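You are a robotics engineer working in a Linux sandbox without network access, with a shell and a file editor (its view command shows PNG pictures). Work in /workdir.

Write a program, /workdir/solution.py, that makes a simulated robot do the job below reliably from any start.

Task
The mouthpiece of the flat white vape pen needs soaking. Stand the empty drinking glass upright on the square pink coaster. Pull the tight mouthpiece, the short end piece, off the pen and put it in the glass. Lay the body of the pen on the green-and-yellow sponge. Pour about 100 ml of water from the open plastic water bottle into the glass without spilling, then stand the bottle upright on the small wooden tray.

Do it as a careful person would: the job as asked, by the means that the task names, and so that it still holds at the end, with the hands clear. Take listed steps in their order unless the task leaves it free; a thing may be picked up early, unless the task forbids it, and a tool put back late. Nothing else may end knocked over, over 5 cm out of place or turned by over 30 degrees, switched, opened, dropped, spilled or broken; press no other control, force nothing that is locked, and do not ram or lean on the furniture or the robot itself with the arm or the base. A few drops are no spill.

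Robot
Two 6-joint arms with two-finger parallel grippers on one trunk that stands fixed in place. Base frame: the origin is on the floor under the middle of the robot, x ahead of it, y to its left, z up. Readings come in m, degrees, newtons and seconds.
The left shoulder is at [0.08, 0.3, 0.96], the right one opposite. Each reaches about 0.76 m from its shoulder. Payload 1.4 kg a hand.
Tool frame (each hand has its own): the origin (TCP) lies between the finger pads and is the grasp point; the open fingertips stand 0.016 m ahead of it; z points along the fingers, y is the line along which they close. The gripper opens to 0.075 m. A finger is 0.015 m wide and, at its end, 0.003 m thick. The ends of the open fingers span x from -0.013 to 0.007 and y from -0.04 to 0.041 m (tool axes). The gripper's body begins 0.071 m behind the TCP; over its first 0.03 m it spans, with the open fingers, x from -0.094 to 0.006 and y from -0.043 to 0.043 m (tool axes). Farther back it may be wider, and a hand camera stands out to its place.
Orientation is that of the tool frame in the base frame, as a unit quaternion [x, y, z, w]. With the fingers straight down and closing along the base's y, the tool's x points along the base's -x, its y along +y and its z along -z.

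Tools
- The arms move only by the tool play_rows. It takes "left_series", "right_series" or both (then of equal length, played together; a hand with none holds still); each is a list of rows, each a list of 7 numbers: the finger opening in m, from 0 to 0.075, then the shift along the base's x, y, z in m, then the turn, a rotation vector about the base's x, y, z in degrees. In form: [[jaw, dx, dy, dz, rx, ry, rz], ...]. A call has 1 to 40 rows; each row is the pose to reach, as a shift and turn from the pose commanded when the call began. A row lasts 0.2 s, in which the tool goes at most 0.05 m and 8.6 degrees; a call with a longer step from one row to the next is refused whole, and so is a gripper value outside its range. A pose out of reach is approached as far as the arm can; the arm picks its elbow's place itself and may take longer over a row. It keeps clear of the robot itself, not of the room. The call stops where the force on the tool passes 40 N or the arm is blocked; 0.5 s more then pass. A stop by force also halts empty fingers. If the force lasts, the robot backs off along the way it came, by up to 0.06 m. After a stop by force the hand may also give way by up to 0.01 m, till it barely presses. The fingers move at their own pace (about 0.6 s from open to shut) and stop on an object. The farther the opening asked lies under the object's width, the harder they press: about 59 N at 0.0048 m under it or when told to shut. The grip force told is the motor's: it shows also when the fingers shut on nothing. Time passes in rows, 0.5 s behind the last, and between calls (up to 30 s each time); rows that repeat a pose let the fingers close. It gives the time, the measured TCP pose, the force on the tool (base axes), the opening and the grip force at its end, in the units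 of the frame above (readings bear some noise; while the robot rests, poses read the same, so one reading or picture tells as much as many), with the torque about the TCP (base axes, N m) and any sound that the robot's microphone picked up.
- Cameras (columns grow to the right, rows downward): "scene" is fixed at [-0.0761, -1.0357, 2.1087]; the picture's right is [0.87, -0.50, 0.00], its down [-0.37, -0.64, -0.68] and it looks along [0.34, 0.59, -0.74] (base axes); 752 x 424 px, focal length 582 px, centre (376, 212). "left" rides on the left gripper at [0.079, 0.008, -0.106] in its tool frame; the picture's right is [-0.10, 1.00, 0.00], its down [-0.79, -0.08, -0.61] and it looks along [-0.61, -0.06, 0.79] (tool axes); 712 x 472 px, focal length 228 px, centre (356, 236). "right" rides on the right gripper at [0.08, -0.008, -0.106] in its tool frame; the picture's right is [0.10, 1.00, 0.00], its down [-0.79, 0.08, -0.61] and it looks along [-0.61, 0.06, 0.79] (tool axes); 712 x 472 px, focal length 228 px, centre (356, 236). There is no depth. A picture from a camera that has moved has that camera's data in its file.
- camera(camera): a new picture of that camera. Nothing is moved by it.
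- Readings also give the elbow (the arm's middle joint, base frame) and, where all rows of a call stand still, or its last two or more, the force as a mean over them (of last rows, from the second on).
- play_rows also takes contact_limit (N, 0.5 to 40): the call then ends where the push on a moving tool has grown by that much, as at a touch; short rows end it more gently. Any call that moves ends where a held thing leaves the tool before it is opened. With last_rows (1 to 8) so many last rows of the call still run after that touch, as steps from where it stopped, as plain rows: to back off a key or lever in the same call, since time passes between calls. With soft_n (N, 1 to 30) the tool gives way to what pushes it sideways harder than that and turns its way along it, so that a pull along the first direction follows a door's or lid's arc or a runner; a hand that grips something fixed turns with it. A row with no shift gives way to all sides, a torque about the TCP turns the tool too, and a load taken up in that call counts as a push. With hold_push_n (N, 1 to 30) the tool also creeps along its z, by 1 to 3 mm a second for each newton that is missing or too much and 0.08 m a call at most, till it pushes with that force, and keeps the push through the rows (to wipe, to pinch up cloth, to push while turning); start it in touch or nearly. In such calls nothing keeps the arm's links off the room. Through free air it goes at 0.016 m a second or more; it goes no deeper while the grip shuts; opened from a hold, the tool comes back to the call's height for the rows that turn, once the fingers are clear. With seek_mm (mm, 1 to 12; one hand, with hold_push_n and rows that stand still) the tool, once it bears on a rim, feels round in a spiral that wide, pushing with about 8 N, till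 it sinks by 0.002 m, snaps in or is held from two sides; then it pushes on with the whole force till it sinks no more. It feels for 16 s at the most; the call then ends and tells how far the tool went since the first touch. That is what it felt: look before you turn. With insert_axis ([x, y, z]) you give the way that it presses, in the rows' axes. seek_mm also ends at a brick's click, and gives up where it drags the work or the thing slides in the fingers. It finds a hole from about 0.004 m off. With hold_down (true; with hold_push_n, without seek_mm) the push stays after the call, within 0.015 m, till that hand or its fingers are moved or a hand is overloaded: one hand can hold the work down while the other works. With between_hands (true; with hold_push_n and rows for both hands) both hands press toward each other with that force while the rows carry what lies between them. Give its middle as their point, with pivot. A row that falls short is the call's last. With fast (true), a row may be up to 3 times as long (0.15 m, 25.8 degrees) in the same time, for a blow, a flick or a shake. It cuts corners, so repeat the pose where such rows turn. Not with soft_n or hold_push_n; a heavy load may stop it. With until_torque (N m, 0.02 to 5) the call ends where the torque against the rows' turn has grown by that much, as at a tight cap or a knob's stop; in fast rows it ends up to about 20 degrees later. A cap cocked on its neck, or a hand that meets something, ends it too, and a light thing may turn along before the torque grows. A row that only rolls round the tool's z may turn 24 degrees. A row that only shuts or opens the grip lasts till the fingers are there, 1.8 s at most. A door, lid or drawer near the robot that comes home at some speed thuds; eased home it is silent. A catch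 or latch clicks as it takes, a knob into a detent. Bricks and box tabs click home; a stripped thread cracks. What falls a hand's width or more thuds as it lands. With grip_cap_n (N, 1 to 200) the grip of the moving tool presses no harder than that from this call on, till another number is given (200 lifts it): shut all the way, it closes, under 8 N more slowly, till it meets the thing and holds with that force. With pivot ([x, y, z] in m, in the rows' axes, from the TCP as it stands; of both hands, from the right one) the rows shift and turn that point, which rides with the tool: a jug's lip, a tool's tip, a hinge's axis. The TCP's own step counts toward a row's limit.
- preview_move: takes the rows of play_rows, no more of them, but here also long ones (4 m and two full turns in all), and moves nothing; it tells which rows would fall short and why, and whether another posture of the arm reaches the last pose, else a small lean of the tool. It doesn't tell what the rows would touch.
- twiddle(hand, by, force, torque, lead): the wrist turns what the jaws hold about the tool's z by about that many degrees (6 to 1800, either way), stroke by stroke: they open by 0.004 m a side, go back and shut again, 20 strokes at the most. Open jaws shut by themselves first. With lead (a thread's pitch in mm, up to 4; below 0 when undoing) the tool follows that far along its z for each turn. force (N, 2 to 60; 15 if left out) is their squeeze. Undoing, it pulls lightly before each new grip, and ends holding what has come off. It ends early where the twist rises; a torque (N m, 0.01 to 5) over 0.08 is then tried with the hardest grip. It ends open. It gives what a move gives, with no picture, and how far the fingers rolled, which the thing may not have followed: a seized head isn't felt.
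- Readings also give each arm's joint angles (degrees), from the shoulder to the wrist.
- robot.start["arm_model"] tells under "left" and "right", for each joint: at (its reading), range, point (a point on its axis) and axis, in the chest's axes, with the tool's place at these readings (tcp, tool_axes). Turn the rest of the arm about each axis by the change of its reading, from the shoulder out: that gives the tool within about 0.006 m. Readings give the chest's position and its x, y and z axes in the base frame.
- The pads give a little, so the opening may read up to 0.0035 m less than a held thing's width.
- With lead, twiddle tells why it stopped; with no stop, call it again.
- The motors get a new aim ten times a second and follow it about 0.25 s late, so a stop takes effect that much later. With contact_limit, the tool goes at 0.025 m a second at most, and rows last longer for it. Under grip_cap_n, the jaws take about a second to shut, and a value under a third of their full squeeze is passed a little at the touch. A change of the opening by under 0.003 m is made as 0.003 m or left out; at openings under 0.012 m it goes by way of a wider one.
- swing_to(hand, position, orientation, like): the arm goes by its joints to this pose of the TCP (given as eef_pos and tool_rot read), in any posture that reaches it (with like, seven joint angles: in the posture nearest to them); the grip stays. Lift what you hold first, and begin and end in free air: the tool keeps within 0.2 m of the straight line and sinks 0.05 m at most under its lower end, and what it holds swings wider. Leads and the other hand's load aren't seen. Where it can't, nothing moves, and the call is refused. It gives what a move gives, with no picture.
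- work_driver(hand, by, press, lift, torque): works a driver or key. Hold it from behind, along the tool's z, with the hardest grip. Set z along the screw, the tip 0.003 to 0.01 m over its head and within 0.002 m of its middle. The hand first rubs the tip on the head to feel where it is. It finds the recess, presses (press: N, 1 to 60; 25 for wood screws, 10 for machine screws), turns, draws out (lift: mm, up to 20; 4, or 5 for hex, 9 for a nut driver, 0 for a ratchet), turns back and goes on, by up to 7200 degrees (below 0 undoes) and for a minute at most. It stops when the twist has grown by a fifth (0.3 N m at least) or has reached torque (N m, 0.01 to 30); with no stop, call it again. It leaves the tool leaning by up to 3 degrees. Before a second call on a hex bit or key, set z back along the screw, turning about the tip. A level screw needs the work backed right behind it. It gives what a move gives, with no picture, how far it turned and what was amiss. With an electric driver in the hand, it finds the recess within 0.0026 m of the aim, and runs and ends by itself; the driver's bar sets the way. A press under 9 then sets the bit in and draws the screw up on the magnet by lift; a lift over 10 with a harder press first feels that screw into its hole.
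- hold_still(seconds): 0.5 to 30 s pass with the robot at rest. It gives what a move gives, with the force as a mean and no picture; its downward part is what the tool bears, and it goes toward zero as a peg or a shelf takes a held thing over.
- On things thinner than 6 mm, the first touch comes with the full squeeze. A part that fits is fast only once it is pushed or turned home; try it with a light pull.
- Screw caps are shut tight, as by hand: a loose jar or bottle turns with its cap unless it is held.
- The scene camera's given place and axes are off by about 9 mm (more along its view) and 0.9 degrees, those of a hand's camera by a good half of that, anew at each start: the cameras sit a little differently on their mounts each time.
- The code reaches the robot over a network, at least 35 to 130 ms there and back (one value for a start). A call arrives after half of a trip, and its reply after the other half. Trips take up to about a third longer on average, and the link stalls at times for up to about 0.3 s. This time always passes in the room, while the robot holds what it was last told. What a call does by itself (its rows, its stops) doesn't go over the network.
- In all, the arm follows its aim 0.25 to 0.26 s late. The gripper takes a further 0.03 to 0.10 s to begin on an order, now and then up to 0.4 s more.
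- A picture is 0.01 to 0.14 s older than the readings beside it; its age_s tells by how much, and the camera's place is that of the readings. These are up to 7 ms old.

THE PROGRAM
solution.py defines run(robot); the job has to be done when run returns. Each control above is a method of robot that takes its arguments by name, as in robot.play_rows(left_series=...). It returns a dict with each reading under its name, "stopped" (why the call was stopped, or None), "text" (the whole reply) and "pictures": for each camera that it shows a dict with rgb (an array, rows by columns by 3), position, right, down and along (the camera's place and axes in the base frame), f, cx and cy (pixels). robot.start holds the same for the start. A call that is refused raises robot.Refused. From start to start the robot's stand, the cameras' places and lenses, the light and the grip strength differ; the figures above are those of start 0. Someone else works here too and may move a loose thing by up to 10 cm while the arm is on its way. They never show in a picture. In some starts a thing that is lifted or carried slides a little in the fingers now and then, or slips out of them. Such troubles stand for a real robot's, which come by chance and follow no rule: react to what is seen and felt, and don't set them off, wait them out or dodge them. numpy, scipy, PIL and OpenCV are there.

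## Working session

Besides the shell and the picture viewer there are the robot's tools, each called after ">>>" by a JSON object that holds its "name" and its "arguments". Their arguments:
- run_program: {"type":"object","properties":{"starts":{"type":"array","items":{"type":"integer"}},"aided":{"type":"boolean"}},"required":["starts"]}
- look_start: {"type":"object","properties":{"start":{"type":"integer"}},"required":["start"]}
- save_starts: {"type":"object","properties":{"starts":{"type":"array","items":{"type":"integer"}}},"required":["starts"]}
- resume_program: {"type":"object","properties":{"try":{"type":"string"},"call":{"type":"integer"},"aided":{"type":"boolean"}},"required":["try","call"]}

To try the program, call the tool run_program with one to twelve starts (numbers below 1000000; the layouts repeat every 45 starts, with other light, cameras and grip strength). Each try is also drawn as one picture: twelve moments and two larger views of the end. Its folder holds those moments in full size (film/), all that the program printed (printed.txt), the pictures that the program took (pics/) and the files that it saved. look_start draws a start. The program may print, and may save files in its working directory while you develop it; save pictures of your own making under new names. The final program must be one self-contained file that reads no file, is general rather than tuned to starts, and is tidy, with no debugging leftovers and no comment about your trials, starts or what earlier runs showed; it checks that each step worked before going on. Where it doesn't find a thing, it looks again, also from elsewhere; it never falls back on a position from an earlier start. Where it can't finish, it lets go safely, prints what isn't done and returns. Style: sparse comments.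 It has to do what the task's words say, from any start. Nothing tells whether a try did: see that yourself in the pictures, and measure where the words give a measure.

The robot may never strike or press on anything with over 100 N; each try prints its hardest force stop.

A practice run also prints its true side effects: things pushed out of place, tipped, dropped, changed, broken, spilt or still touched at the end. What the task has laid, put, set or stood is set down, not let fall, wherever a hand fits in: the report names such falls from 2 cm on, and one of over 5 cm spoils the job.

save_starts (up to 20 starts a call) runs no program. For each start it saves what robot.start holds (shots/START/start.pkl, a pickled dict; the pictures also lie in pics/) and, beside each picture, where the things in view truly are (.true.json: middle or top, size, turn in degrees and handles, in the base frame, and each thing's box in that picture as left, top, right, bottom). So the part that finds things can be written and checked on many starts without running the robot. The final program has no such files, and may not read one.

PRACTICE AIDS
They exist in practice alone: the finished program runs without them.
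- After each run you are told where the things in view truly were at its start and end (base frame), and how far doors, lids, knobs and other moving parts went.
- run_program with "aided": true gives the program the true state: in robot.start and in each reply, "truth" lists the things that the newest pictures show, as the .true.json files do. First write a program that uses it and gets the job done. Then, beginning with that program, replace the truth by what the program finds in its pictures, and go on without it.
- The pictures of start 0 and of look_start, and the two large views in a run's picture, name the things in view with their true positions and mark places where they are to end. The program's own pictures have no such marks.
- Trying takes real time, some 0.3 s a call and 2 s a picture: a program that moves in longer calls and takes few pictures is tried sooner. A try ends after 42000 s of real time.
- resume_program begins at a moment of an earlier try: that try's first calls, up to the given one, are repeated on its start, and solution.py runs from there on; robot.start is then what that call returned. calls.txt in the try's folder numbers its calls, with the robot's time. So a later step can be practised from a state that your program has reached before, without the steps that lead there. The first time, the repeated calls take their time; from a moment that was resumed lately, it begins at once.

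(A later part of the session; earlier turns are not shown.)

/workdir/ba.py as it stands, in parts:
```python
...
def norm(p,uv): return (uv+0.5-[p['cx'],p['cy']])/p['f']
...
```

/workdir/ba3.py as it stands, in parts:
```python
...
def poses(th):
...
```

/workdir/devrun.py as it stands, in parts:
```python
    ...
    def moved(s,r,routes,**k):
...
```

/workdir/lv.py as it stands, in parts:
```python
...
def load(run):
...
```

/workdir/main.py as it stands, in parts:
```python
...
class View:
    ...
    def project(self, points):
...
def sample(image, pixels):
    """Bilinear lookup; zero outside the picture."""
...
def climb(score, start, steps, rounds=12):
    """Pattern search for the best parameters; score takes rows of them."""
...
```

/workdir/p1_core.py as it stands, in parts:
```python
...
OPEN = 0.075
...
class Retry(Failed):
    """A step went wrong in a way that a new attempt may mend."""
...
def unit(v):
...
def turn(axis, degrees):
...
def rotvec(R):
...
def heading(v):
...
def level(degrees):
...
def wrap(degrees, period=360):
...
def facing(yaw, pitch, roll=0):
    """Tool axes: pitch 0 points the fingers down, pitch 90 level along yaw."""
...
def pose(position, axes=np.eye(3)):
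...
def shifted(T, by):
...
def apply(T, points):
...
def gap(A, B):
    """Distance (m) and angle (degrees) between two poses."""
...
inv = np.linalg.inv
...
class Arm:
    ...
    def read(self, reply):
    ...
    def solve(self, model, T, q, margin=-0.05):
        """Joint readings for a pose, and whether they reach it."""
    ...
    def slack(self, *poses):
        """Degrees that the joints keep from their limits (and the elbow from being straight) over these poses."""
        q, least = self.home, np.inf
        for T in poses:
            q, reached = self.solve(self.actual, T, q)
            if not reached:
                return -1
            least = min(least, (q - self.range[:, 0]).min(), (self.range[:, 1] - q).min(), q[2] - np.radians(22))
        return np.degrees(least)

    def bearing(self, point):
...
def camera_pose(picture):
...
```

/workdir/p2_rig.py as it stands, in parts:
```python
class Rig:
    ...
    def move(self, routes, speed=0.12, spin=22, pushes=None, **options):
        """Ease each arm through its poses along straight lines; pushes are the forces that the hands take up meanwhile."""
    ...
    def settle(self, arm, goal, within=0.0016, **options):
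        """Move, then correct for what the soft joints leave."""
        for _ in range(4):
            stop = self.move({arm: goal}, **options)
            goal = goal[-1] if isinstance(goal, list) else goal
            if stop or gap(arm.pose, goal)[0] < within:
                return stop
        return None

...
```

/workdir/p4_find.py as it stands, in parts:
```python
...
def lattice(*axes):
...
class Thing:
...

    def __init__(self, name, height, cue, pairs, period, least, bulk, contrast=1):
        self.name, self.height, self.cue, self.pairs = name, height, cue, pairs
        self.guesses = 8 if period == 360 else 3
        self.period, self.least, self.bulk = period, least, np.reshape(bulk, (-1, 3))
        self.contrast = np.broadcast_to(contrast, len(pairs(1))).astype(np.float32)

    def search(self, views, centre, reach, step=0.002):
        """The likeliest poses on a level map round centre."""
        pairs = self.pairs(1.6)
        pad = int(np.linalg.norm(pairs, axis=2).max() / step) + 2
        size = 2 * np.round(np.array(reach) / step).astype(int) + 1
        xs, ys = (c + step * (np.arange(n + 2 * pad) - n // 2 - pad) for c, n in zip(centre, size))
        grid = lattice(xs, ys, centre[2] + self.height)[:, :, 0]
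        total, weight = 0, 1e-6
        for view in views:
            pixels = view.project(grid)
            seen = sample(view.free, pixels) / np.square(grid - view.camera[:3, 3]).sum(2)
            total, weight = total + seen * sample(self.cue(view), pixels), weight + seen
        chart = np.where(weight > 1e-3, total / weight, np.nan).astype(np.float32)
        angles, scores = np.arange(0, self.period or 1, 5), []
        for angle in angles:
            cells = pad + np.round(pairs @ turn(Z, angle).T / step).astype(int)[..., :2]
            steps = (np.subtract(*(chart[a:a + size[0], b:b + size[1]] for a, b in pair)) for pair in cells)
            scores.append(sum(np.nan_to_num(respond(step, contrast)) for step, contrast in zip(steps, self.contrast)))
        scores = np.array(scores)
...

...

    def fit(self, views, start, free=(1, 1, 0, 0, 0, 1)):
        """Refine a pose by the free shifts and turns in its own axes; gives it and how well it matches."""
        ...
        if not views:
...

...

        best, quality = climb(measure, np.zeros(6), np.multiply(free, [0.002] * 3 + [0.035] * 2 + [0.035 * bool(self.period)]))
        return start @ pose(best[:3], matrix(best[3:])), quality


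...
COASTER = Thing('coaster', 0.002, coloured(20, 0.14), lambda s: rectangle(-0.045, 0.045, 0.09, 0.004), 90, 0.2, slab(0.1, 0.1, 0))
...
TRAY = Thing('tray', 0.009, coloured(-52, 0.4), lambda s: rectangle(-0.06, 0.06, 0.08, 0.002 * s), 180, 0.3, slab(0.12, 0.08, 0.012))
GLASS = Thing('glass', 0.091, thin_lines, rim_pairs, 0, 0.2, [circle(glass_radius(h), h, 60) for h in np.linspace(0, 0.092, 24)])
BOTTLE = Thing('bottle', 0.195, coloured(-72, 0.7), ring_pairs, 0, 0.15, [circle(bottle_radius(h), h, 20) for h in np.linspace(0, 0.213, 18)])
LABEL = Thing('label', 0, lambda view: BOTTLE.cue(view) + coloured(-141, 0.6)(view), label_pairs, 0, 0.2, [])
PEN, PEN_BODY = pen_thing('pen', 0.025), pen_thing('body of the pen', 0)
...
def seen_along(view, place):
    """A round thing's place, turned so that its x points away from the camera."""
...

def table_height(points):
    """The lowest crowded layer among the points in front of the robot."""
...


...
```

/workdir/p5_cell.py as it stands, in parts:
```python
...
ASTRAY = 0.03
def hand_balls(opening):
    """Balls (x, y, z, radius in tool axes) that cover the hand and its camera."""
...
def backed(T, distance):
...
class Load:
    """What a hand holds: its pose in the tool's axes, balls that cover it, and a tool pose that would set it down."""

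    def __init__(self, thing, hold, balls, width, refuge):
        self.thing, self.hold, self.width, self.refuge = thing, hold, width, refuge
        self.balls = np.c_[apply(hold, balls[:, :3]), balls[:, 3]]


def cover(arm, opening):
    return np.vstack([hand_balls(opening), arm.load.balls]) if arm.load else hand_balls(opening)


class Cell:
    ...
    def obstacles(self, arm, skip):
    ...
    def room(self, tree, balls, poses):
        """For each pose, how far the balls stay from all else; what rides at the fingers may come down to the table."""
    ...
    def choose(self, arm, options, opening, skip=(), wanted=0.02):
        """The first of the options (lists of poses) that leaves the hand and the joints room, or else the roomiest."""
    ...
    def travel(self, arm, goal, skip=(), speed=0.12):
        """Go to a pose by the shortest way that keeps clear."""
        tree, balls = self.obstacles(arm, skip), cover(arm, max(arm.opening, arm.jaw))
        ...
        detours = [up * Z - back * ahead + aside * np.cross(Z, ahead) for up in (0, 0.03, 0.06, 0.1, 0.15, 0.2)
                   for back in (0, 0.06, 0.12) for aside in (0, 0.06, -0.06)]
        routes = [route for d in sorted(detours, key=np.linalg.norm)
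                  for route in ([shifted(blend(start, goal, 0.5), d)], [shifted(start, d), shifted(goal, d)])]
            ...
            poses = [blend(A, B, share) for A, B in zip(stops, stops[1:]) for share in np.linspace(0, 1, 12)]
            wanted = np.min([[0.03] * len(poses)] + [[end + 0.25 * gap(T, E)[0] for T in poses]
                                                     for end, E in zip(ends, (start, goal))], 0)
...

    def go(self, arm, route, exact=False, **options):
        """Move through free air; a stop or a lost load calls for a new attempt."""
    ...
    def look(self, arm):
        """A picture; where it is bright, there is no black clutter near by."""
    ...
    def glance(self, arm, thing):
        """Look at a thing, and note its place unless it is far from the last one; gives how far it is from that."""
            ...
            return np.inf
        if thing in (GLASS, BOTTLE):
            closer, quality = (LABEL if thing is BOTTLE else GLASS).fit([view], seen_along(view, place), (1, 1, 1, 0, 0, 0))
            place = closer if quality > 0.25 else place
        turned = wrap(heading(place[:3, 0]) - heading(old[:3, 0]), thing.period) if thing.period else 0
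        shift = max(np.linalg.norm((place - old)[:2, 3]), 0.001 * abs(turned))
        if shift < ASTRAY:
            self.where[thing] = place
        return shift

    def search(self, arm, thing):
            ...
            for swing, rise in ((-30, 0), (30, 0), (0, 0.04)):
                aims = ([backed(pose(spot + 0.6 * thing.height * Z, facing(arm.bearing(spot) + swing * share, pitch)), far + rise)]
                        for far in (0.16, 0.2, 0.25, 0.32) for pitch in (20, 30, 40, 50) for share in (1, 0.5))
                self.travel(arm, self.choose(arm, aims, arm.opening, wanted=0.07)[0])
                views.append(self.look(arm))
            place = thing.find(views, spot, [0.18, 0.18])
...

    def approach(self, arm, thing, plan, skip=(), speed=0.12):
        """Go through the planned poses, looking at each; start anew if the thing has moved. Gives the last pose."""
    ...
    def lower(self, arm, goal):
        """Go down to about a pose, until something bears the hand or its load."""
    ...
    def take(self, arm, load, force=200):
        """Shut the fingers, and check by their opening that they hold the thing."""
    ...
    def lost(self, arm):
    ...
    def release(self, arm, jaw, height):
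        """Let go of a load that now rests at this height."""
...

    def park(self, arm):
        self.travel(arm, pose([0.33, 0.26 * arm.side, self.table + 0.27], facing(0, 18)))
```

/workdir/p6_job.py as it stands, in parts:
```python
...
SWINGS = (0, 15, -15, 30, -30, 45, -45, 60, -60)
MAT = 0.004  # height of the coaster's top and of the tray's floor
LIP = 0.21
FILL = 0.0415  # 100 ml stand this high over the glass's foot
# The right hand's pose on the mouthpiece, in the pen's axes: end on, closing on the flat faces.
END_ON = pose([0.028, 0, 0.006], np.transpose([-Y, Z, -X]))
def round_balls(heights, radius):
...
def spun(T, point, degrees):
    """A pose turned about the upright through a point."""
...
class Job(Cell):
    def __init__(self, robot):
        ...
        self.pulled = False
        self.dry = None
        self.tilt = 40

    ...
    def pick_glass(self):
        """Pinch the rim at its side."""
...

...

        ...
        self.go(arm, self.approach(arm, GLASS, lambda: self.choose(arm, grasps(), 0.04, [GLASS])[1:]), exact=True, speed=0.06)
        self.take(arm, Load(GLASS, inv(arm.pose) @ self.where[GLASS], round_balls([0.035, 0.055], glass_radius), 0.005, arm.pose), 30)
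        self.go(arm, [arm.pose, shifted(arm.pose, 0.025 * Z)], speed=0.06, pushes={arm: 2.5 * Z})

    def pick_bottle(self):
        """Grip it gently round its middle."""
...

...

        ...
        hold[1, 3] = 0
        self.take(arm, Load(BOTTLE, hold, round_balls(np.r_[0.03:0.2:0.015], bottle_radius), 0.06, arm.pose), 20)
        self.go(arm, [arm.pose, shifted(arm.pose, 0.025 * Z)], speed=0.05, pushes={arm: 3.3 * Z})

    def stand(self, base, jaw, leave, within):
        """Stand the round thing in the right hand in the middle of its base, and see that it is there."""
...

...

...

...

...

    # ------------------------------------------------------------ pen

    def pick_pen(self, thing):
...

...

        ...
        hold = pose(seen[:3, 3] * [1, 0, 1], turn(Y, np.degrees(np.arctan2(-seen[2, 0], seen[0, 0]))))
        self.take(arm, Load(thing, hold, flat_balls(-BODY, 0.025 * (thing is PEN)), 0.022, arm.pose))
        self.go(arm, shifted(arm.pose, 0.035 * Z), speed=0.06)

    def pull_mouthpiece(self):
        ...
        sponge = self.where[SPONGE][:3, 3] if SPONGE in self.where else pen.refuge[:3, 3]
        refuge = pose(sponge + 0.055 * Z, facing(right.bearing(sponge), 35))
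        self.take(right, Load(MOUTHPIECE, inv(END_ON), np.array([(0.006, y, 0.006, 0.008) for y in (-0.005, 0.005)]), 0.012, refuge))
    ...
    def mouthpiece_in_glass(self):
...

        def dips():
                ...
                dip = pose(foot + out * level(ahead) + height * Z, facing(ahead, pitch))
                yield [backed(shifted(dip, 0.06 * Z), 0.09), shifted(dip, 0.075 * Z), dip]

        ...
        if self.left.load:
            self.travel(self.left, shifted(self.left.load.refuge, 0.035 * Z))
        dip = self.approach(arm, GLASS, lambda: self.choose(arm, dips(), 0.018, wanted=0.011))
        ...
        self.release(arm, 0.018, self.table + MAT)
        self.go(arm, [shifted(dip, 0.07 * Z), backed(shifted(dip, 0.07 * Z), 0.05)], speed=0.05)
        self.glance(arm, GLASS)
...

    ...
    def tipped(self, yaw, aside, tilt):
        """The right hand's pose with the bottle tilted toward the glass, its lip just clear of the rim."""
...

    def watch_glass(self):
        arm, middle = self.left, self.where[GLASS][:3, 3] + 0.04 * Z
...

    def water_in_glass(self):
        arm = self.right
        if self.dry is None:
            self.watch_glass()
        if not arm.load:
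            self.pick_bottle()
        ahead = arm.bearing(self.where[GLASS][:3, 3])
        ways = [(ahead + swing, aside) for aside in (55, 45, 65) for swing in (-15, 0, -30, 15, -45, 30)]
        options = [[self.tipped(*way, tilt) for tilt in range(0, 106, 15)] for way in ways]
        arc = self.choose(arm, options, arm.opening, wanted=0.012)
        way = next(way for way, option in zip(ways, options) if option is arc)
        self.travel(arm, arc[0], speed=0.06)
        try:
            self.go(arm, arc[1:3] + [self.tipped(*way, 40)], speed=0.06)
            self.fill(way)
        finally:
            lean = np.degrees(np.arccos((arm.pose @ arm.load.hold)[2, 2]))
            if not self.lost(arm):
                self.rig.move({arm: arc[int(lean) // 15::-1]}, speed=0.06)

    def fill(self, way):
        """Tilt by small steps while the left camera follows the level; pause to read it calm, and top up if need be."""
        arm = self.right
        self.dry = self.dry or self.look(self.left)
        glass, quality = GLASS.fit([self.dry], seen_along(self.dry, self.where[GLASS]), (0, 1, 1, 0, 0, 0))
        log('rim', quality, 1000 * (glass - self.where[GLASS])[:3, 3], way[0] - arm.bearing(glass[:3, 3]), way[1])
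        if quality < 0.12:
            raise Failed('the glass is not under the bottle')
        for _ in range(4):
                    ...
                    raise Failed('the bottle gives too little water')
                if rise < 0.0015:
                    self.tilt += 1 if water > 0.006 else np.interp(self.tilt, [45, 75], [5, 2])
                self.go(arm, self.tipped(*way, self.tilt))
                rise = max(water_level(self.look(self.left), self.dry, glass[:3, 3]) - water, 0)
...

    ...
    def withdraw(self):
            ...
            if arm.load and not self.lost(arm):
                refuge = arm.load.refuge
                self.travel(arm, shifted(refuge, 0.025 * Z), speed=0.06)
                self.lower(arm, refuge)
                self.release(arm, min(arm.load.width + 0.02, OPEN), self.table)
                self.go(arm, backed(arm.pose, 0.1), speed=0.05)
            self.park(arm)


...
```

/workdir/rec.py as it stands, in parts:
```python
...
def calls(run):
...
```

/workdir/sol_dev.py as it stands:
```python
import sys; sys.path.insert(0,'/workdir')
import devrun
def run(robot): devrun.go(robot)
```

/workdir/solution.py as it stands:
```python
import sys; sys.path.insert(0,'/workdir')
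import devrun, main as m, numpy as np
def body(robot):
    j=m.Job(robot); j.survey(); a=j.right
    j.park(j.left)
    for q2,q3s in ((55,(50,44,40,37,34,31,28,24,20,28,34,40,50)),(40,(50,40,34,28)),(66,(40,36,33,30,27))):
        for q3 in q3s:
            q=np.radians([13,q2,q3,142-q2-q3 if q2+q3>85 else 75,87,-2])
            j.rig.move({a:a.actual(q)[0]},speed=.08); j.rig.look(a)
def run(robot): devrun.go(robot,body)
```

>>> {"name": "run_program", "arguments": {"starts": [8]}}

```text
start 8: the program ran to its end; ended at 76 s after 74 calls; force stops 0; side effects: none; picture: runs/017_start8/film.png
truly, at the start (base frame, m): drinking glass middle [0.53, -0.27, 0.796], turned -90.0 degrees; coaster middle [0.66, -0.15, 0.752], turned -90.0 degrees; vape pen middle [0.509, 0.232, 0.756], turned 68.0 degrees; vape mouthpiece middle [0.559, 0.212, 0.756], turned 68.0 degrees; sponge middle [0.5, -0.14, 0.766]; water bottle middle [0.67, -0.31, 0.856], turned -90.0 degrees; wooden tray middle [0.53, -0.4, 0.756], turned 0.0 degrees; end of the coiled cable middle [0.446, 0.318, 0.756], turned -79.0 degrees; headphone cable middle [0.443, 0.25, 0.655]; studio headphones middle [0.532, 0.045, 0.792], turned -66.0 degrees; computer mouse middle [0.554, 0.513, 0.763], turned -89.0 degrees; chequered mouse pad middle [0.584, 0.472, 0.751], turned -91.0 degrees; A5 piano key middle [0.706, 0.281, 0.792], turned to -0.0 degrees (shut 0.0, open 3.0); G5 piano key middle [0.707, 0.307, 0.792], turned to -0.0 degrees (shut 0.0, open 3.0); B5 piano key middle [0.705, 0.256, 0.792], turned to -0.0 degrees (shut 0.0, open 3.0); F5 piano key middle [0.707, 0.332, 0.792], turned to -0.0 degrees (shut 0.0, open 3.0)
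truly, at the end (base frame, m): drinking glass middle [0.53, -0.27, 0.796], turned -90.0 degrees; coaster middle [0.66, -0.15, 0.752], turned -90.0 degrees; vape pen middle [0.509, 0.232, 0.756], turned 68.0 degrees; vape mouthpiece middle [0.559, 0.212, 0.756], turned 68.0 degrees; sponge middle [0.5, -0.14, 0.766]; water bottle middle [0.67, -0.31, 0.856], turned -90.0 degrees; wooden tray middle [0.53, -0.4, 0.756], turned 0.0 degrees; usb stick middle [0.771, -0.317, 0.754], turned -70.0 degrees; music sheet middle [0.88, -0.165, 0.75], its own corners [[0.794, -0.069, 0.75], [0.761, -0.213, 0.75], [0.966, -0.261, 0.751], [0.999, -0.117, 0.751]], 100% lying open; wireless headset middle [0.757, 0.104, 0.79], turned -66.0 degrees; studio headphones middle [0.532, 0.045, 0.792], turned -66.0 degrees; end of the coiled cable middle [0.446, 0.318, 0.756], turned -79.0 degrees; patch lead plug middle [0.872, -0.298, 0.755], turned -81.0 degrees; patch lead plug middle [0.747, -0.402, 0.755], turned -171.0 degrees; cassette middle [0.89, -0.405, 0.756], turned -82.0 degrees; headphone cable middle [0.443, 0.25, 0.655]
truly, parts that move: A5 piano key turns from 0 (shut) to 3 (open) degrees: -0 at the start, -0 to -0 on the way, -0 at the end; G5 piano key turns from 0 (shut) to 3 (open) degrees: -0 at the start, -0 to -0 on the way, -0 at the end; B5 piano key turns from 0 (shut) to 3 (open) degrees: -0 at the start, -0 to -0 on the way, -0 at the end; F5 piano key turns from 0 (shut) to 3 (open) degrees: -0 at the start, -0 to -0 on the way, -0 at the end; menu mouse button slides from 0 (shut) to 1 (open) mm: -0 at the start, -0 to -0 on the way, -0 at the end; main mouse button slides from 0 (shut) to 1 (open) mm: -0 at the start, -0 to -0 on the way, -0 at the end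; B4 piano key turns from 0 (shut) to 3 (open) degrees: -0 at the start, -0 to -0 on the way, -0 at the end; C5 piano key turns from 0 (shut) to 3 (open) degrees: -0 at the start, -0 to -0 on the way, -0 at the end
```

```bash
cd /workdir && cp sol_dev.py solution.py; python pnp.py runs/017_start8 && python - <<'E'
import pickle,numpy as np
np.set_printoptions(precision=1,suppress=True,linewidth=200)
O=pickle.load(open('/workdir/pnp.pkl','rb'))
for run,n,a,q,d,w,k,b in O: print(n,a[0],np.degrees(q).round(),'d',d,'w',w,k)
E
```

```text
32 r [13. 55. 49. 38. 87. -2.] d [-1.9  1.5 -1.1] w [-0.2 -0.5 -0.5] 16
34 r [13. 56. 44. 43. 87. -2.] d [-2.7  0.  -1.8] w [-0.2 -0.2 -0.4] 16
36 r [13. 54. 40. 47. 87. -2.] d [-1.3 -0.7 -1.9] w [-0.2  0.1 -0.1] 20
38 r [13. 55. 37. 50. 87. -2.] d [-1.  -2.1 -1.8] w [ 0.  -0.2 -0.1] 18
40 r [13. 55. 35. 52. 87. -2.] d [-3.8 -1.  -0.3] w [-0.3  0.1 -0.1] 19
42 r [13. 56. 30. 57. 87. -2.] d [-2.2 -1.6 -1.1] w [-0.2 -0.3 -0.2] 26
44 r [13. 54. 28. 75. 87. -2.] d [-3.5 -1.1 -4. ] w [-0.  -0.1 -0.1] 31
46 r [13. 59. 20. 78. 87. -2.] d [ 1.2  0.7 11. ] w [ 0.5 -2.5 -0.1] 32
48 r [13. 55. 18. 75. 87. -2.] d [-4.2 -1.1 -1.2] w [ 0.  -1.  -0.3] 29
50 r [13. 54. 34. 73. 87. -2.] d [-10.   -6.2 -11.4] w [-0.5  2.3  0.1] 22
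52 r [13. 56. 33. 54. 86. -2.] d [-4.6 -0.5  0.1] w [-0.1 -0.1 -0. ] 25
54 r [13. 54. 40. 47. 87. -2.] d [-1.4  0.3 -2.3] w [-0.  -0.3 -0.2] 23
56 r [13. 55. 51. 36. 87. -2.] d [ 3.1  4.7 -2.5] w [ 0.  -0.4  0.1] 12
58 r [13. 40. 50. 52. 87. -2.] d [-1.7  1.3 -1. ] w [-0.1 -0.2 -0.2] 34
60 r [13. 40. 41. 74. 87. -2.] d [-0.7 -2.5 -1.6] w [ 0.  -0.1 -0.2] 40
62 r [13. 41. 33. 76. 87. -2.] d [-1.9 -1.2 -2.3] w [-0.1 -0.  -0.1] 32
64 r [13. 40. 28. 75. 87. -2.] d [-3.1 -1.6 -3.4] w [-0.1 -0.2 -0.3] 36
74 r [13. 69. 22. 53. 87. -2.] d [ 5.7  1.7 19.8] w [ 0.7 -3.3 -0. ] 14
```

```bash
cd /workdir && python - <<'E'
import pickle,numpy as np, main as m, glob
from rec import calls
np.set_printoptions(precision=1,suppress=True,linewidth=200)
for run in ['runs/017_start8','runs/016_start8','runs/016_start12','runs/016_start5','runs/016_start2','runs/015_start4']:
    C=calls(run); arms={n:m.Arm(n,C[0][3]) for n in('left','right')}; out=[]
    for n,name,kw,r in C[1:]:
        if name=='camera':
            a=arms[kw['camera']]; p=r['pictures'][a.name]; g=m.gap(m.camera_pose(p),a.told@a.mount)
            if g[0]>.0012: out.append(f"{n}:{1000*g[0]:.0f}mm/{g[1]:.1f} q3={np.degrees(a.q[2]):.0f}")
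        else:
            for a in arms.values(): a.read(r)
    print(run,out)
print(list(r) , [c[3].keys() for c in C if c[1]=='camera'][0], p.keys())
C=calls('runs/017_start8')
for n in (45,47,49,73): print(C[n][3]['text'][:700].replace('\n',' | '), C[n][3]['time_s']-C[n-2][3]['time_s'], len(C[n][2]['right_series']))
E
```

```text
runs/017_start8 []
runs/016_start8 ['106:2mm/0.3 q3=30']
runs/016_start12 ['65:1mm/0.1 q3=120', '79:2mm/0.3 q3=32', '89:2mm/0.3 q3=32', '99:1mm/0.2 q3=31', '119:2mm/0.3 q3=30', '129:2mm/0.2 q3=32']
runs/016_start5 []
runs/016_start2 ['151:2mm/0.2 q3=148', '163:1mm/0.2 q3=133', '221:1mm/0.1 q3=152']
runs/015_start4 ['41:2mm/0.4 q3=33', '68:1mm/0.1 q3=125', '72:1mm/0.1 q3=117', '75:1mm/0.2 q3=116', '83:1mm/0.2 q3=117', '84:3mm/0.8 q3=111']
['stopped', 'text', 'time_s', 'left_eef_pos', 'left_tool_rot', 'left_ft_force', 'left_wrist_torque', 'left_opening', 'left_grasp_force', 'left_joint angles', 'left_elbow', 'right_eef_pos', 'right_tool_rot', 'right_ft_force', 'right_wrist_torque', 'right_opening', 'right_grasp_force', 'right_joint angles', 'right_elbow', "right joints allow a turn about the tool's z of", 'chest position', 'chest axes', 'truth', 'pictures'] dict_keys(['stopped', 'text', 'taken', 'truth', 'pictures']) dict_keys(['position', 'right', 'down', 'along', 'f', 'cx', 'cy', 'age_s'])
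time_s: 51.3 | left_eef_pos: [0.3294, 0.2562, 1.0212] | left_tool_rot: [0.0, 0.983, -0.012, 0.181] | left_ft_force: [3.1, -0.1, 1.4] | left_wrist_torque: [-0.04, -0.02, -0.02] | left_opening: 0.075 | left_grasp_force: 0.2 | left_joint angles: [9.0, -9.0, 0.0, 103.5, 64.6, 91.9, 8.6] | left_elbow: [0.0389, 0.303, 1.221] | right_eef_pos: [0.5728, -0.175, 0.9654] | right_tool_rot: [-0.131, 0.971, 0.044, 0.196] | right_ft_force: [6.0, 2.4, 0.2] | right_wrist_torque: [-0.03, 0.09, 0.01] | right_opening: 0.075 | right_grasp_force: 0.1 | right_joint angles: [12.9, 58.4, 0.0, 20.7, 77.8, 87.1, -1.8] | right_elbow: [0.2989, -0.245, 1.0981] | right joints allow a turn about the tool's z of: [120.0, -120.0] | chest position: [0.0, 0.0001 1.1999999999999957 3
time_s: 52.8 | left_eef_pos: [0.3291, 0.2563, 1.021] | left_tool_rot: [0.0, 0.983, -0.012, 0.181] | left_ft_force: [2.3, 0.1, 0.7] | left_wrist_torque: [-0.02, -0.02, -0.06] | left_opening: 0.075 | left_grasp_force: 0.1 | left_joint angles: [9.0, -9.0, 0.0, 103.5, 64.6, 91.9, 8.6] | left_elbow: [0.0389, 0.303, 1.221] | right_eef_pos: [0.5881, -0.1697, 1.0152] | right_tool_rot: [-0.134, 0.951, 0.052, 0.275] | right_ft_force: [-1.5, -1.2, -2.3] | right_wrist_torque: [0.03, -0.05, -0.06] | right_opening: 0.075 | right_grasp_force: 0.1 | right_joint angles: [13.1, 54.4, 0.0, 18.8, 74.3, 87.0, -2.1] | right_elbow: [0.289, -0.2471, 1.1129] | right joints allow a turn about the tool's z of: [120.0, -110.0] | chest position: [0.0, 0.0 1.5 4
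time_s: 54.4 | left_eef_pos: [0.329, 0.2563, 1.021] | left_tool_rot: [0.0, 0.983, -0.012, 0.181] | left_ft_force: [1.0, -0.7, 1.3] | left_wrist_torque: [-0.05, -0.06, -0.01] | left_opening: 0.075 | left_grasp_force: 0.0 | left_joint angles: [9.0, -9.0, 0.0, 103.5, 64.6, 91.9, 8.6] | left_elbow: [0.0389, 0.303, 1.221] | right_eef_pos: [0.5583, -0.1781, 0.9463] | right_tool_rot: [-0.134, 0.976, 0.04, 0.165] | right_ft_force: [-10.7, -2.6, -3.9] | right_wrist_torque: [0.02, -0.06, 0.0] | right_opening: 0.075 | right_grasp_force: 0.0 | right_joint angles: [13.0, 53.6, 0.0, 33.9, 73.1, 87.2, -2.0] | right_elbow: [0.286, -0.2479, 1.1169] | right joints allow a turn about the tool's z of: [120.0, -120.0] | chest position: [0.0, 0.000 1.6000000000000014 5
time_s: 75.7 | left_eef_pos: [0.3286, 0.2561, 1.0207] | left_tool_rot: [-0.001, 0.984, -0.011, 0.181] | left_ft_force: [3.1, 0.2, 1.6] | left_wrist_torque: [-0.02, -0.01, -0.03] | left_opening: 0.075 | left_grasp_force: 0.0 | left_joint angles: [9.0, -9.1, 0.0, 103.7, 64.6, 91.9, 8.8] | left_elbow: [0.0389, 0.303, 1.221] | right_eef_pos: [0.6589, -0.1538, 0.8828] | right_tool_rot: [-0.132, 0.944, 0.054, 0.298] | right_ft_force: [3.5, 0.7, -0.9] | right_wrist_torque: [0.0, 0.1, 0.02] | right_opening: 0.075 | right_grasp_force: 0.1 | right_joint angles: [13.0, 69.5, 0.0, 22.3, 53.0, 87.0, -2.0] | right_elbow: [0.32, -0.2401, 1.052] | right joints allow a turn about the tool's z of: [120.0, -110.0] | chest position: [0.0, 0.0001, 1.2000000000000028 3
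```

```bash
cd /workdir
python - <<'E'
import numpy as np,glob
from rec import calls
np.set_printoptions(precision=0,suppress=True,linewidth=200)
for run in sorted(glob.glob('runs/01[456]_*')):
    try: C=calls(run)
    except Exception as e: continue
    out=[];G=[]
    for n,name,kw,r in C:
        T={t['name']:t for t in r.get('truth',[])}
        if name=='play_rows' and 'water bottle' in T and 'wooden tray' in T:
            d=1000*(np.array(T['water bottle']['centre'])-T['wooden tray']['centre'])
            if np.linalg.norm(d[:2])<30: out.append((n,d[:2].tolist(),T['water bottle']['foot_top_z'][0],T['water bottle']['tilt']))
        if name=='play_rows' and r['right_grasp_force']>5: G.append((round(r['right_opening']*100),r['right_grasp_force']))
    print(run[5:],[(n,np.round(d).tolist(),z,t) for n,d,z,t in (out[:2]+out[-1:])], {k:round(np.median([g for o,g in G if o==k])) for k in set(o for o,g in G)})
E
```

```text
014_start3 [(190, [-5.0, 0.0], 0.772, 0), (192, [0.0, 0.0], 0.759, 0), (199, [2.0, 1.0], 0.754, 0)] {0: 30, 1: 50, 6: 17}
015_start0 [(213, [-1.0, 2.0], 0.772, 0), (215, [-2.0, 0.0], 0.759, 0), (222, [2.0, 2.0], 0.754, 0)] {1: 59, 6: 17}
015_start1 [(209, [-12.0, 0.0], 0.773, 1), (211, [-14.0, 3.0], 0.757, 1), (219, [-10.0, 1.0], 0.754, 0)] {1: 52, 6: 17}
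015_start11 [] {1: 28}
015_start12 [] {1: 57}
015_start2 [] {0: 42, 1: 27}
015_start4 [(192, [-8.0, 3.0], 0.773, 0), (194, [-9.0, 3.0], 0.757, 0), (203, [-6.0, 3.0], 0.754, 0)] {1: 50, 6: 18}
015_start5 [] {1: 32}
015_start8 [] {1: 31}
016_start11 [(174, [-5.0, 0.0], 0.769, 2), (176, [-5.0, -1.0], 0.769, 2), (227, [-10.0, 11.0], 0.77, 2)] {1: 56, 6: 17}
016_start12 [] {1: 57}
016_start13 [(167, [-3.0, 0.0], 0.774, 1), (169, [-3.0, -1.0], 0.774, 1), (220, [-6.0, 13.0], 0.772, 0)] {1: 53, 6: 16}
016_start2 [] {0: 31, 1: 28, 5: 16, 6: 17}
016_start5 [(175, [-3.0, 1.0], 0.775, 0), (177, [-3.0, 1.0], 0.775, 0), (228, [-4.0, 14.0], 0.776, 1)] {1: 53, 6: 16}
016_start8 [] {1: 60}
```

```bash
cd /workdir && mkdir -p old && cp p[0-9]_*.py old/ && python - <<'E'
import re
def sub(f,a,b):
    s=open(f).read(); assert s.count(a)==1,(f,a,s.count(a)); open(f,'w').write(s.replace(a,b))
sub('p1_core.py','''(and the elbow from being straight) over these poses."""''','''over these poses; an elbow near straight would wobble."""''')
sub('p1_core.py','np.radians(22)','np.radians(33)')
sub('p2_rig.py','''        """Move, then correct for what the soft joints leave."""
        for _ in range(4):
            stop = self.move({arm: goal}, **options)
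            goal = goal[-1] if isinstance(goal, list) else goal
            if stop or gap(arm.pose, goal)[0] < within:
                return stop
        return None''','''        """Move, then correct for what the soft joints leave, unless something holds the hand up."""
        for count in range(4):
            stop = self.move({arm: goal}, **options)
            goal = goal[-1] if isinstance(goal, list) else goal
            if stop or gap(arm.pose, goal)[0] < within or (count and arm.pose[2, 3] > goal[2, 3] + 0.005):
                return stop
        return None''')
sub('p4_find.py','''    def __init__(self, name, height, cue, pairs, period, least, bulk, contrast=1):
        self.name, self.height, self.cue, self.pairs = name, height, cue, pairs
''','''    def __init__(self, name, height, cue, pairs, period, least, bulk, contrast=1, free=(1, 1, 0, 0, 0, 1)):
        self.name, self.height, self.cue, self.pairs, self.free = name, height, cue, pairs, free
''')
sub('p4_find.py','def fit(self, views, start, free=(1, 1, 0, 0, 0, 1)):','def fit(self, views, start, free=None):')
sub('p4_find.py','''np.multiply(free, [0.002] * 3 + [0.035] * 2 + [0.035 * bool(self.period)]))''','''np.multiply(free or self.free, [0.002] * 3 + [0.035] * 3))''')
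sub('p4_find.py','''for h in np.linspace(0, 0.092, 24)])''','''for h in np.linspace(0, 0.092, 24)],
              free=(1, 1, 1, 0, 0, 0))''')
sub('p4_find.py','''for h in np.linspace(0, 0.213, 18)])''','''for h in np.linspace(0, 0.213, 18)],
               free=(1, 1, 0, 0, 0, 0))''')
sub('p4_find.py','''label_pairs, 0, 0.2, [])''','''label_pairs, 0, 0.2, [], free=(1, 1, 1, 0, 0, 0))''')
sub('p4_find.py','''def table_height(points):''','''class Print:
    """The print on the held bottle's label, as the hand's camera saw it at the grip; it shows how the bottle has slid since."""
    MIDDLE = pose(0.085 * Z)
    SPOTS = np.array([0.031 * level(angle) + z * Z for angle in range(130, 231, 4) for z in np.arange(-0.033, 0.029, 0.0015)])

    def __init__(self, view, hold):
        self.hold = hold
        self.green = self.read(view, 1, np.zeros((1, 3)))[0]

    def holds(self, slides):
        return [self.hold @ self.MIDDLE @ pose([x, 0, z], turn(Y, lean)) for x, z, lean in slides]

    def read(self, view, blur, slides):
        green = cv2.GaussianBlur(np.tanh(-3 * (view.tint.real + view.tint.imag)).astype(np.float32), (0, 0), blur)
        values = sample(green, view.project(np.array([apply(view.tool @ hold, self.SPOTS) for hold in self.holds(slides)])))
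        return unit(values - values.mean(1, keepdims=True) + 1e-9)

    def find(self, view):
        """The bottle's pose in the tool's axes, and how well the print matches there."""
        grid = lattice(np.arange(-0.02, 0.021, 0.005), np.arange(-0.045, 0.03, 0.003), 0).reshape(-1, 3)
        rough = grid[(self.read(view, 2.5, grid) @ self.green).argmax()]
        slide, quality = climb(lambda slides: self.read(view, 1, slides) @ self.green, rough, [0.002, 0.002, 2], 16)
        return self.holds([slide])[0] @ inv(self.MIDDLE), quality


def table_height(points):''')
sub('p5_cell.py','''        self.thing, self.hold, self.width, self.refuge = thing, hold, width, refuge
        self.balls = np.c_[apply(hold, balls[:, :3]), balls[:, 3]]


def cover(arm, opening):
    return np.vstack([hand_balls(opening), arm.load.balls]) if arm.load else hand_balls(opening)
''','''        self.thing, self.hold, self.balls, self.width, self.refuge = thing, hold, balls, width, refuge


def cover(arm, opening):
    if not arm.load:
        return hand_balls(opening)
    return np.vstack([hand_balls(opening), np.c_[apply(arm.load.hold, arm.load.balls[:, :3]), arm.load.balls[:, 3]]])
''')
sub('p5_cell.py','''"""What a hand holds: its pose in the tool's axes, balls that cover it, and a tool pose that would set it down."""''','''"""What a hand holds: its pose in the tool's axes, balls that cover it, and a pose in which it could be set down."""''')
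sub('p5_cell.py','''"""Go to a pose by the shortest way that keeps clear."""''','''"""Go to a pose by the shortest way that keeps clear; a load is carried low if it can be."""''')
sub('p5_cell.py','''for aside in (0, 0.06, -0.06)]
        routes = [route for d in sorted(detours, key=np.linalg.norm)''','''for aside in (0, 0.03, -0.03, 0.06, -0.06)]
        routes = [route for d in sorted(detours, key=lambda d: np.linalg.norm(d) + bool(arm.load) * d[2])''')
sub('p5_cell.py','[[0.03] * len(poses)]','[[0.25 * speed] * len(poses)]')
sub('p5_cell.py','''        if thing in (GLASS, BOTTLE):
            closer, quality = (LABEL if thing is BOTTLE else GLASS).fit([view], seen_along(view, place), (1, 1, 1, 0, 0, 0))
            place = closer if quality > 0.25 else place
        turned = wrap(heading(place[:3, 0]) - heading(old[:3, 0]), thing.period) if thing.period else 0
        shift = max(np.linalg.norm((place - old)[:2, 3]), 0.001 * abs(turned))
        if shift < ASTRAY:
            self.where[thing] = place
        return shift
''','''        if thing is BOTTLE:
            closer, quality = LABEL.fit([view], seen_along(view, place))
            place = closer if quality > 0.25 else place
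        if thing.moved(old, place) < ASTRAY:
            self.where[thing] = place
        return thing.moved(old, place)

    def stays(self, arm, thing):
        """Whether a thing is still where it was; if not, its new place is noted."""
        known = self.where[thing]
        if self.glance(arm, thing) >= ASTRAY:
            self.search(arm, thing)
        if thing.moved(known, self.where[thing]) < 0.013:
            self.where[thing] = known
        return self.where[thing] is known

    def face(self, arm, spot, distances, pitches, swings, wanted):
        """Take the hand to where its camera looks down on a spot."""
        aims = ([backed(pose(spot + 0.002 * (pitch - 20) * Z, facing(arm.bearing(spot) + swing, pitch)), far)]
                for far in distances for pitch in pitches for swing in swings)
        self.travel(arm, self.choose(arm, aims, arm.opening, wanted=wanted)[0])
''')
sub('p4_find.py','''    def search(self, views, centre, reach, step=0.002):''','''    def moved(self, old, new):
        """How far two places of the thing are apart; a degree of turn counts as a millimetre."""
        turned = wrap(heading(new[:3, 0]) - heading(old[:3, 0]), self.period) if self.period else 0
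        return max(np.linalg.norm((new - old)[:2, 3]), 0.001 * abs(turned))

    def search(self, views, centre, reach, step=0.002):''')
sub('p5_cell.py','''                aims = ([backed(pose(spot + 0.6 * thing.height * Z, facing(arm.bearing(spot) + swing * share, pitch)), far + rise)]
                        for far in (0.16, 0.2, 0.25, 0.32) for pitch in (20, 30, 40, 50) for share in (1, 0.5))
                self.travel(arm, self.choose(arm, aims, arm.opening, wanted=0.07)[0])
''','''                self.face(arm, spot + 0.6 * thing.height * Z, rise + np.array([0.16, 0.2, 0.25, 0.32]), (20, 30, 40, 50),
                          (swing, swing / 2), 0.07)
''')
sub('p5_cell.py','''    def park(self, arm):''','''    def put_back(self, arm):
        refuge = arm.load.refuge @ inv(arm.load.hold)
        self.travel(arm, shifted(refuge, 0.025 * Z), speed=0.06)
        self.lower(arm, refuge)
        self.release(arm, min(arm.load.width + 0.02, OPEN), arm.load.refuge[2, 3])
        self.go(arm, backed(arm.pose, 0.1), speed=0.05)

    def park(self, arm):''')
E
python - <<'E'
def sub(f,a,b):
    s=open(f).read(); assert s.count(a)==1,(f,a,s.count(a)); open(f,'w').write(s.replace(a,b))
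f='/workdir/p6_job.py'
sub(f,'''        self.dry = None
        self.tilt''','''        self.label = self.dry = None
        self.tilt''')
sub(f,'''        self.take(arm, Load(GLASS, inv(arm.pose) @ self.where[GLASS], round_balls([0.035, 0.055], glass_radius), 0.005, arm.pose), 30)''',
'''        self.take(arm, Load(GLASS, inv(arm.pose) @ self.where[GLASS], round_balls([0.035, 0.055], glass_radius), 0.005, self.where[GLASS]), 45)''')
sub(f,'''bottle_radius), 0.06, arm.pose), 20)
        self.go(arm, [arm.pose, shifted(arm.pose, 0.025 * Z)], speed=0.05, pushes={arm: 3.3 * Z})
''','''bottle_radius), 0.06, arm.pose @ hold), BOTTLE_GRIP)
        self.label = Print(self.look(arm), hold)
        self.go(arm, [arm.pose, shifted(arm.pose, 0.03 * Z)], speed=0.05, pushes={arm: 3.3 * Z})

    def follow_bottle(self):
        """See how the bottle now sits in the fingers."""
        hold, quality = self.label.find(self.look(self.right))
        log('slide', round(quality, 2), 1000 * (inv(self.label.hold) @ hold @ Print.MIDDLE - Print.MIDDLE)[:3, 3], np.degrees(rotvec((inv(self.label.hold) @ hold)[:3, :3])[1]).round(1))
        if quality > 0.6:
            self.right.load.hold = hold
''')
s=open(f).read()
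a=s.index('    def stand(self, base'); b=s.index('    # ------------------------------------------------------------ pen')
s=s[:a]+'''    def over(self, base, height):
        """The right hand's poses with its round load upright over the middle of a base, and on it."""
        arm, middle = self.right, np.r_[self.where[base][:2, 3], self.table + MAT]
        upright = pose(middle) @ inv(arm.load.hold)
        goals = (spun(upright, middle, arm.bearing(middle) + swing - heading(np.cross(upright[:3, 1], Z))) for swing in SWINGS)
        return self.choose(arm, ([shifted(goal, height * Z), goal] for goal in goals), arm.opening, [base])

    def check_stands(self, thing, base, within):
        if self.glance(self.right, thing) >= ASTRAY:
            self.search(self.right, thing)
        if thing.moved(self.where[base], self.where[thing]) > within:
            raise Retry(f'the {thing.name} stands off the {base.name}')

    def glass_on_coaster(self):
        arm = self.right
        if not arm.load:
            self.pick_glass()
        self.lower(arm, self.approach(arm, COASTER, lambda: self.over(COASTER, 0.022), [COASTER], 0.06))
        self.release(arm, 0.03, self.table + MAT)
        self.go(arm, [shifted(backed(arm.pose, 0.03), 0.025 * Z), backed(arm.pose, 0.13)], speed=0.05)
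        self.check_stands(GLASS, COASTER, 0.022)

    def bottle_on_tray(self):
        """The bottle hides the tray from its own hand's camera, so the left one checks that the tray is still there."""
        arm = self.right
        if TRAY not in self.where:
            if arm.load:
                self.put_back(arm)
            self.search(arm, TRAY)
        if not arm.load:
            self.pick_bottle()
        self.follow_bottle()
        self.travel(arm, self.over(TRAY, 0.032)[0], [TRAY], 0.06)
        self.face(self.left, self.where[TRAY][:3, 3], (0.2, 0.24, 0.28, 0.32), (35, 45, 55), (0, 12, -12), 0.05)
        if not self.stays(self.left, TRAY):
            raise Retry('the tray has been moved')
        self.follow_bottle()
        self.lower(arm, self.over(TRAY, 0.032)[1])
        self.release(arm, OPEN, self.table + MAT)
        self.go(arm, backed(arm.pose, 0.1), speed=0.05)
        self.check_stands(BOTTLE, TRAY, 0.025)

'''+s[b:]
open(f,'w').write(s)
sub(f,"0.025 * (thing is PEN)), 0.022, arm.pose))","0.025 * (thing is PEN)), 0.022, arm.pose @ hold))")
sub(f,"refuge = pose(sponge + 0.055 * Z, facing(right.bearing(sponge), 35))","refuge = pose(sponge + 0.055 * Z, facing(right.bearing(sponge), 35)) @ inv(END_ON)")
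sub(f,"shifted(self.left.load.refuge, 0.035 * Z))","shifted(self.left.load.refuge @ inv(self.left.load.hold), 0.035 * Z))")
sub(f,'''                yield [backed(shifted(dip, 0.06 * Z), 0.09), shifted(dip, 0.075 * Z), dip]''',
'''                above = pose(foot + 0.13 * Z, facing(ahead, 46))
                yield [backed(above, 0.08), above, dip]''')
sub(f,'''        self.go(arm, [shifted(dip, 0.07 * Z), backed(shifted(dip, 0.07 * Z), 0.05)], speed=0.05)''',
'''        self.go(arm, [shifted(dip, 0.04 * Z), backed(shifted(dip, 0.07 * Z), 0.05)], speed=0.05)''')
s=open(f).read()
a=s.index('    def watch_glass'); b=s.index('    def fill(self')
s=s[:a]+'''    def water_in_glass(self):
        arm = self.right
        if self.dry is None:
            self.face(self.left, self.where[GLASS][:3, 3], (0.15, 0.18, 0.22), (45, 38, 30), (0, -15, 15, -30), 0.03)
        if not arm.load:
            self.pick_bottle()
        if self.dry is None and not self.stays(self.left, GLASS):
            self.put_back(arm)
            self.park(self.left)
            self.glass_on_coaster()
            raise Retry('the glass has been moved')
        ahead = arm.bearing(self.where[GLASS][:3, 3])
        ways = [(ahead + swing, aside) for aside in (55, 45, 65) for swing in (-15, 0, -30, 15, -45, 30)]
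        options = [[self.tipped(*way, tilt) for tilt in range(0, 106, 15)] for way in ways]
        arc = self.choose(arm, options, arm.opening, wanted=0.012)
        way = next(way for way, option in zip(ways, options) if option is arc)
        self.travel(arm, arc[0], speed=0.06)
        try:
            self.follow_bottle()
            self.go(arm, [self.tipped(*way, tilt) for tilt in (15, 30, 40)], speed=0.06)
            self.fill(way)
        finally:
            if not self.lost(arm):
                lean = np.degrees(np.arccos((arm.pose @ arm.load.hold)[2, 2]))
                self.follow_bottle()
                self.rig.move({arm: [self.tipped(*way, 15 * step) for step in range(int(lean) // 15, -1, -1)]}, speed=0.06)

'''+s[b:]
open(f,'w').write(s)
sub(f,'''                if rise < 0.0015:
                    self.tilt +=''','''                if rise < 0.0015:
                    self.follow_bottle()
                    self.tilt +=''')
sub(f,'''                refuge = arm.load.refuge
                self.travel(arm, shifted(refuge, 0.025 * Z), speed=0.06)
                self.lower(arm, refuge)
                self.release(arm, min(arm.load.width + 0.02, OPEN), self.table)
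                self.go(arm, backed(arm.pose, 0.1), speed=0.05)
''','''                self.put_back(arm)
''')
sub(f,"LIP = 0.21\n","LIP = 0.21\nBOTTLE_GRIP = 26\n")
E
cd /workdir; sh build.sh; python -c "import main"; cat > t41.py <<'E'
from t18 import *
import time
# offline: plans on each layout, glass search with z free
import types
for run in ('016_start8','016_start5','016_start2','016_start11','014_start3'):
    arms,V,where,extra=load('runs/'+run); S=list(V.values())[:20]
    j=m.Job.__new__(m.Job); j.left,j.right=arms; j.table=extra['table']; j.clutter=extra['clutter']; j.rig=types.SimpleNamespace(arms=arms)
    j.where={}
    for t in m.THINGS:
        j.where[t]=t.find(S,[.58,0,j.table],[.25,.55])
    print(run,(1000*j.where[m.GLASS][:3,3]).round(),(1000*j.where[m.BOTTLE][:3,3]).round())
    for a in arms: a.load=None; a.opening=.03; a.pose=m.pose([.33,.26*a.side,1.02],m.facing(0,18))
    j.where[m.GLASS]=m.shifted(j.where[m.COASTER],.004*m.Z)
    arm=j.right; arm.load=m.Load(m.MOUTHPIECE,m.inv(m.END_ON),np.array([(0.006, y, 0.006, 0.008) for y in (-0.005, 0.005)]),.012,None)
    import itertools
    def dips():
        foot = j.where[m.GLASS][:3, 3]; ahead = arm.bearing(foot)
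        for height, pitch, out in itertools.product(np.r_[0.04:0.08:0.003], range(20, 48, 4), np.r_[-0.006:0.022:0.002]):
            dip = m.pose(foot + out * m.level(ahead) + height * m.Z, m.facing(ahead, pitch))
            above = m.pose(foot + 0.13 * m.Z, m.facing(ahead, 46))
            yield [m.backed(above, 0.08), above, dip]
    t=time.time(); o=j.choose(arm,dips(),.018,wanted=.011)
    print(' dip',time.time()-t,o[-1][:3,3]-j.where[m.GLASS][:3,3],np.degrees(np.arccos(-o[-1][2,2])),[np.degrees(arm.solve(arm.actual,T,arm.home)[0][2]).round() for T in o],j.room(j.obstacles(arm,()),m.cover(arm,.018),o)*1000)
    arm.load=None
    def face(arm,spot,distances,pitches,swings,wanted):
        aims = ([m.backed(m.pose(spot + 0.002 * (pitch - 20) * m.Z, m.facing(arm.bearing(spot) + swing, pitch)), far)] for far in distances for pitch in pitches for swing in swings)
        T=j.choose(arm, aims, arm.opening, wanted=wanted)[0]; c=T@arm.mount; d=spot-c[:3,3]; l=c[:3,:3].T@d
        print(' face',T[:3,3],'pitch %.0f dist %.2f elev %.0f below %.0f'%(np.degrees(np.arccos(-T[2,2])),np.linalg.norm(d),np.degrees(np.arcsin(-m.unit(d)[2])),np.degrees(np.arctan2(-l[1],l[2]))))
    face(j.left,j.where[m.TRAY][:3,3],(0.2, 0.24, 0.28, 0.32), (35, 45, 55), (0, 12, -12), 0.05)
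    face(j.left,j.where[m.GLASS][:3,3],(0.15, 0.18, 0.22), (45, 38, 30), (0, -15, 15, -30), 0.03)
E
python t41.py
```

```text
016_start8 [ 529. -271.  748.] [ 670. -312.  748.]
 dip 4.60903263092041 [0.   0.   0.07] 40.00000000000001 [np.float64(77.0), np.float64(59.0), np.float64(50.0)] [66.9  25.5   6.87]
 face [ 0.43 -0.16  1.  ] pitch 55 dist 0.46 elev 34 below 37
 face [ 0.57 -0.09  0.91] pitch 45 dist 0.29 elev 39 below 31
016_start5 [ 529. -221.  748.] [ 671. -261.  749.]
 dip 4.851718187332153 [0.   0.   0.07] 40.000000000000014 [np.float64(74.0), np.float64(55.0), np.float64(45.0)] [66.88 25.48  6.86]
 face [ 0.46 -0.2   0.93] pitch 55 dist 0.35 elev 32 below 34
 face [ 0.57 -0.04  0.91] pitch 45 dist 0.29 elev 37 below 29
016_start2 [ 480. -171.  749.] [ 628. -217.  747.]
 dip 1.0630033016204834 [0.   0.   0.06] 32.0 [np.float64(86.0), np.float64(72.0), np.float64(45.0)] [66.87 25.48  7.09]
 face [ 0.42 -0.15  0.93] pitch 55 dist 0.34 elev 31 below 34
 face [0.52 0.01 0.91] pitch 45 dist 0.29 elev 36 below 29
016_start11 [ 428. -271.  751.] [ 569. -311.  750.]
 dip 0.3089122772216797 [0.   0.   0.06] 23.99999999999999 [np.float64(111.0), np.float64(102.0), np.float64(75.0)] [66.88 25.49  6.81]
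 face [ 0.36 -0.15  1.  ] pitch 55 dist 0.48 elev 32 below 35
 face [ 0.48 -0.08  0.91] pitch 45 dist 0.31 elev 36 below 29
014_start3 [ 481. -221.  749.] [ 622. -262.  750.]Traceback (most recent call last):
  File "/workdir/t41.py", line 22, in <module>
    t=time.time(); o=j.choose(arm,dips(),.018,wanted=.011)
                     ~~~~~~~~^^^^^^^^^^^^^^^^^^^^^^^^^^^^^
  File "/workdir/main.py", line 775, in choose
    tree, balls = self.obstacles(arm, skip), cover(arm, opening)
                  ~~~~~~~~~~~~~~^^^^^^^^^^^
  File "/workdir/main.py", line 765, in obstacles
    + [apply(T, thing.bulk) for thing, T in self.where.items() if thing not in skip]))
       ~~~~~^^^^^^^^^^^^^^^
  File "/workdir/main.py", line 76, in apply
    return np.asarray(points) @ T[:3, :3].T + T[:3, 3]
                                ~^^^^^^^^
TypeError: 'NoneType' object is not subscriptable
```

```bash
cd /workdir && python - <<'E'
from lv import *
arms,V,where,extra=load('runs/014_start3'); S=list(V.values())[:20]
print([v.n for v in S])
for t in m.THINGS:
    c=t.search(S,[.58,0,extra['table']],[.25,.55]); print(t.name,[round(t.fit(S,s)[1],2) for s in c])
E
cat solution.py
```

```text
[1, 2, 4, 5, 7, 8, 10, 11, 13, 14, 16, 17, 19, 20, 22, 23, 25, 26, 28, 29]
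coaster [np.float64(0.61), np.float64(0.1), np.float64(0.1)]
sponge [np.float64(0.42), np.float64(0.27), np.float64(0.27)]
tray [np.float64(0.51), np.float64(0.33), np.float64(0.26)]
glass [np.float64(0.52), np.float64(0.07), np.float64(0.08)]
bottle [np.float64(0.41), np.float64(0.15), np.float64(0.1)]
pen [np.float64(0.32), np.float64(0.27), np.float64(0.24), np.float64(0.11), np.float64(0.15), np.float64(0.23), np.float64(0.24), np.float64(0.31)]
import sys; sys.path.insert(0,'/workdir')
import devrun
def run(robot): devrun.go(robot)
```

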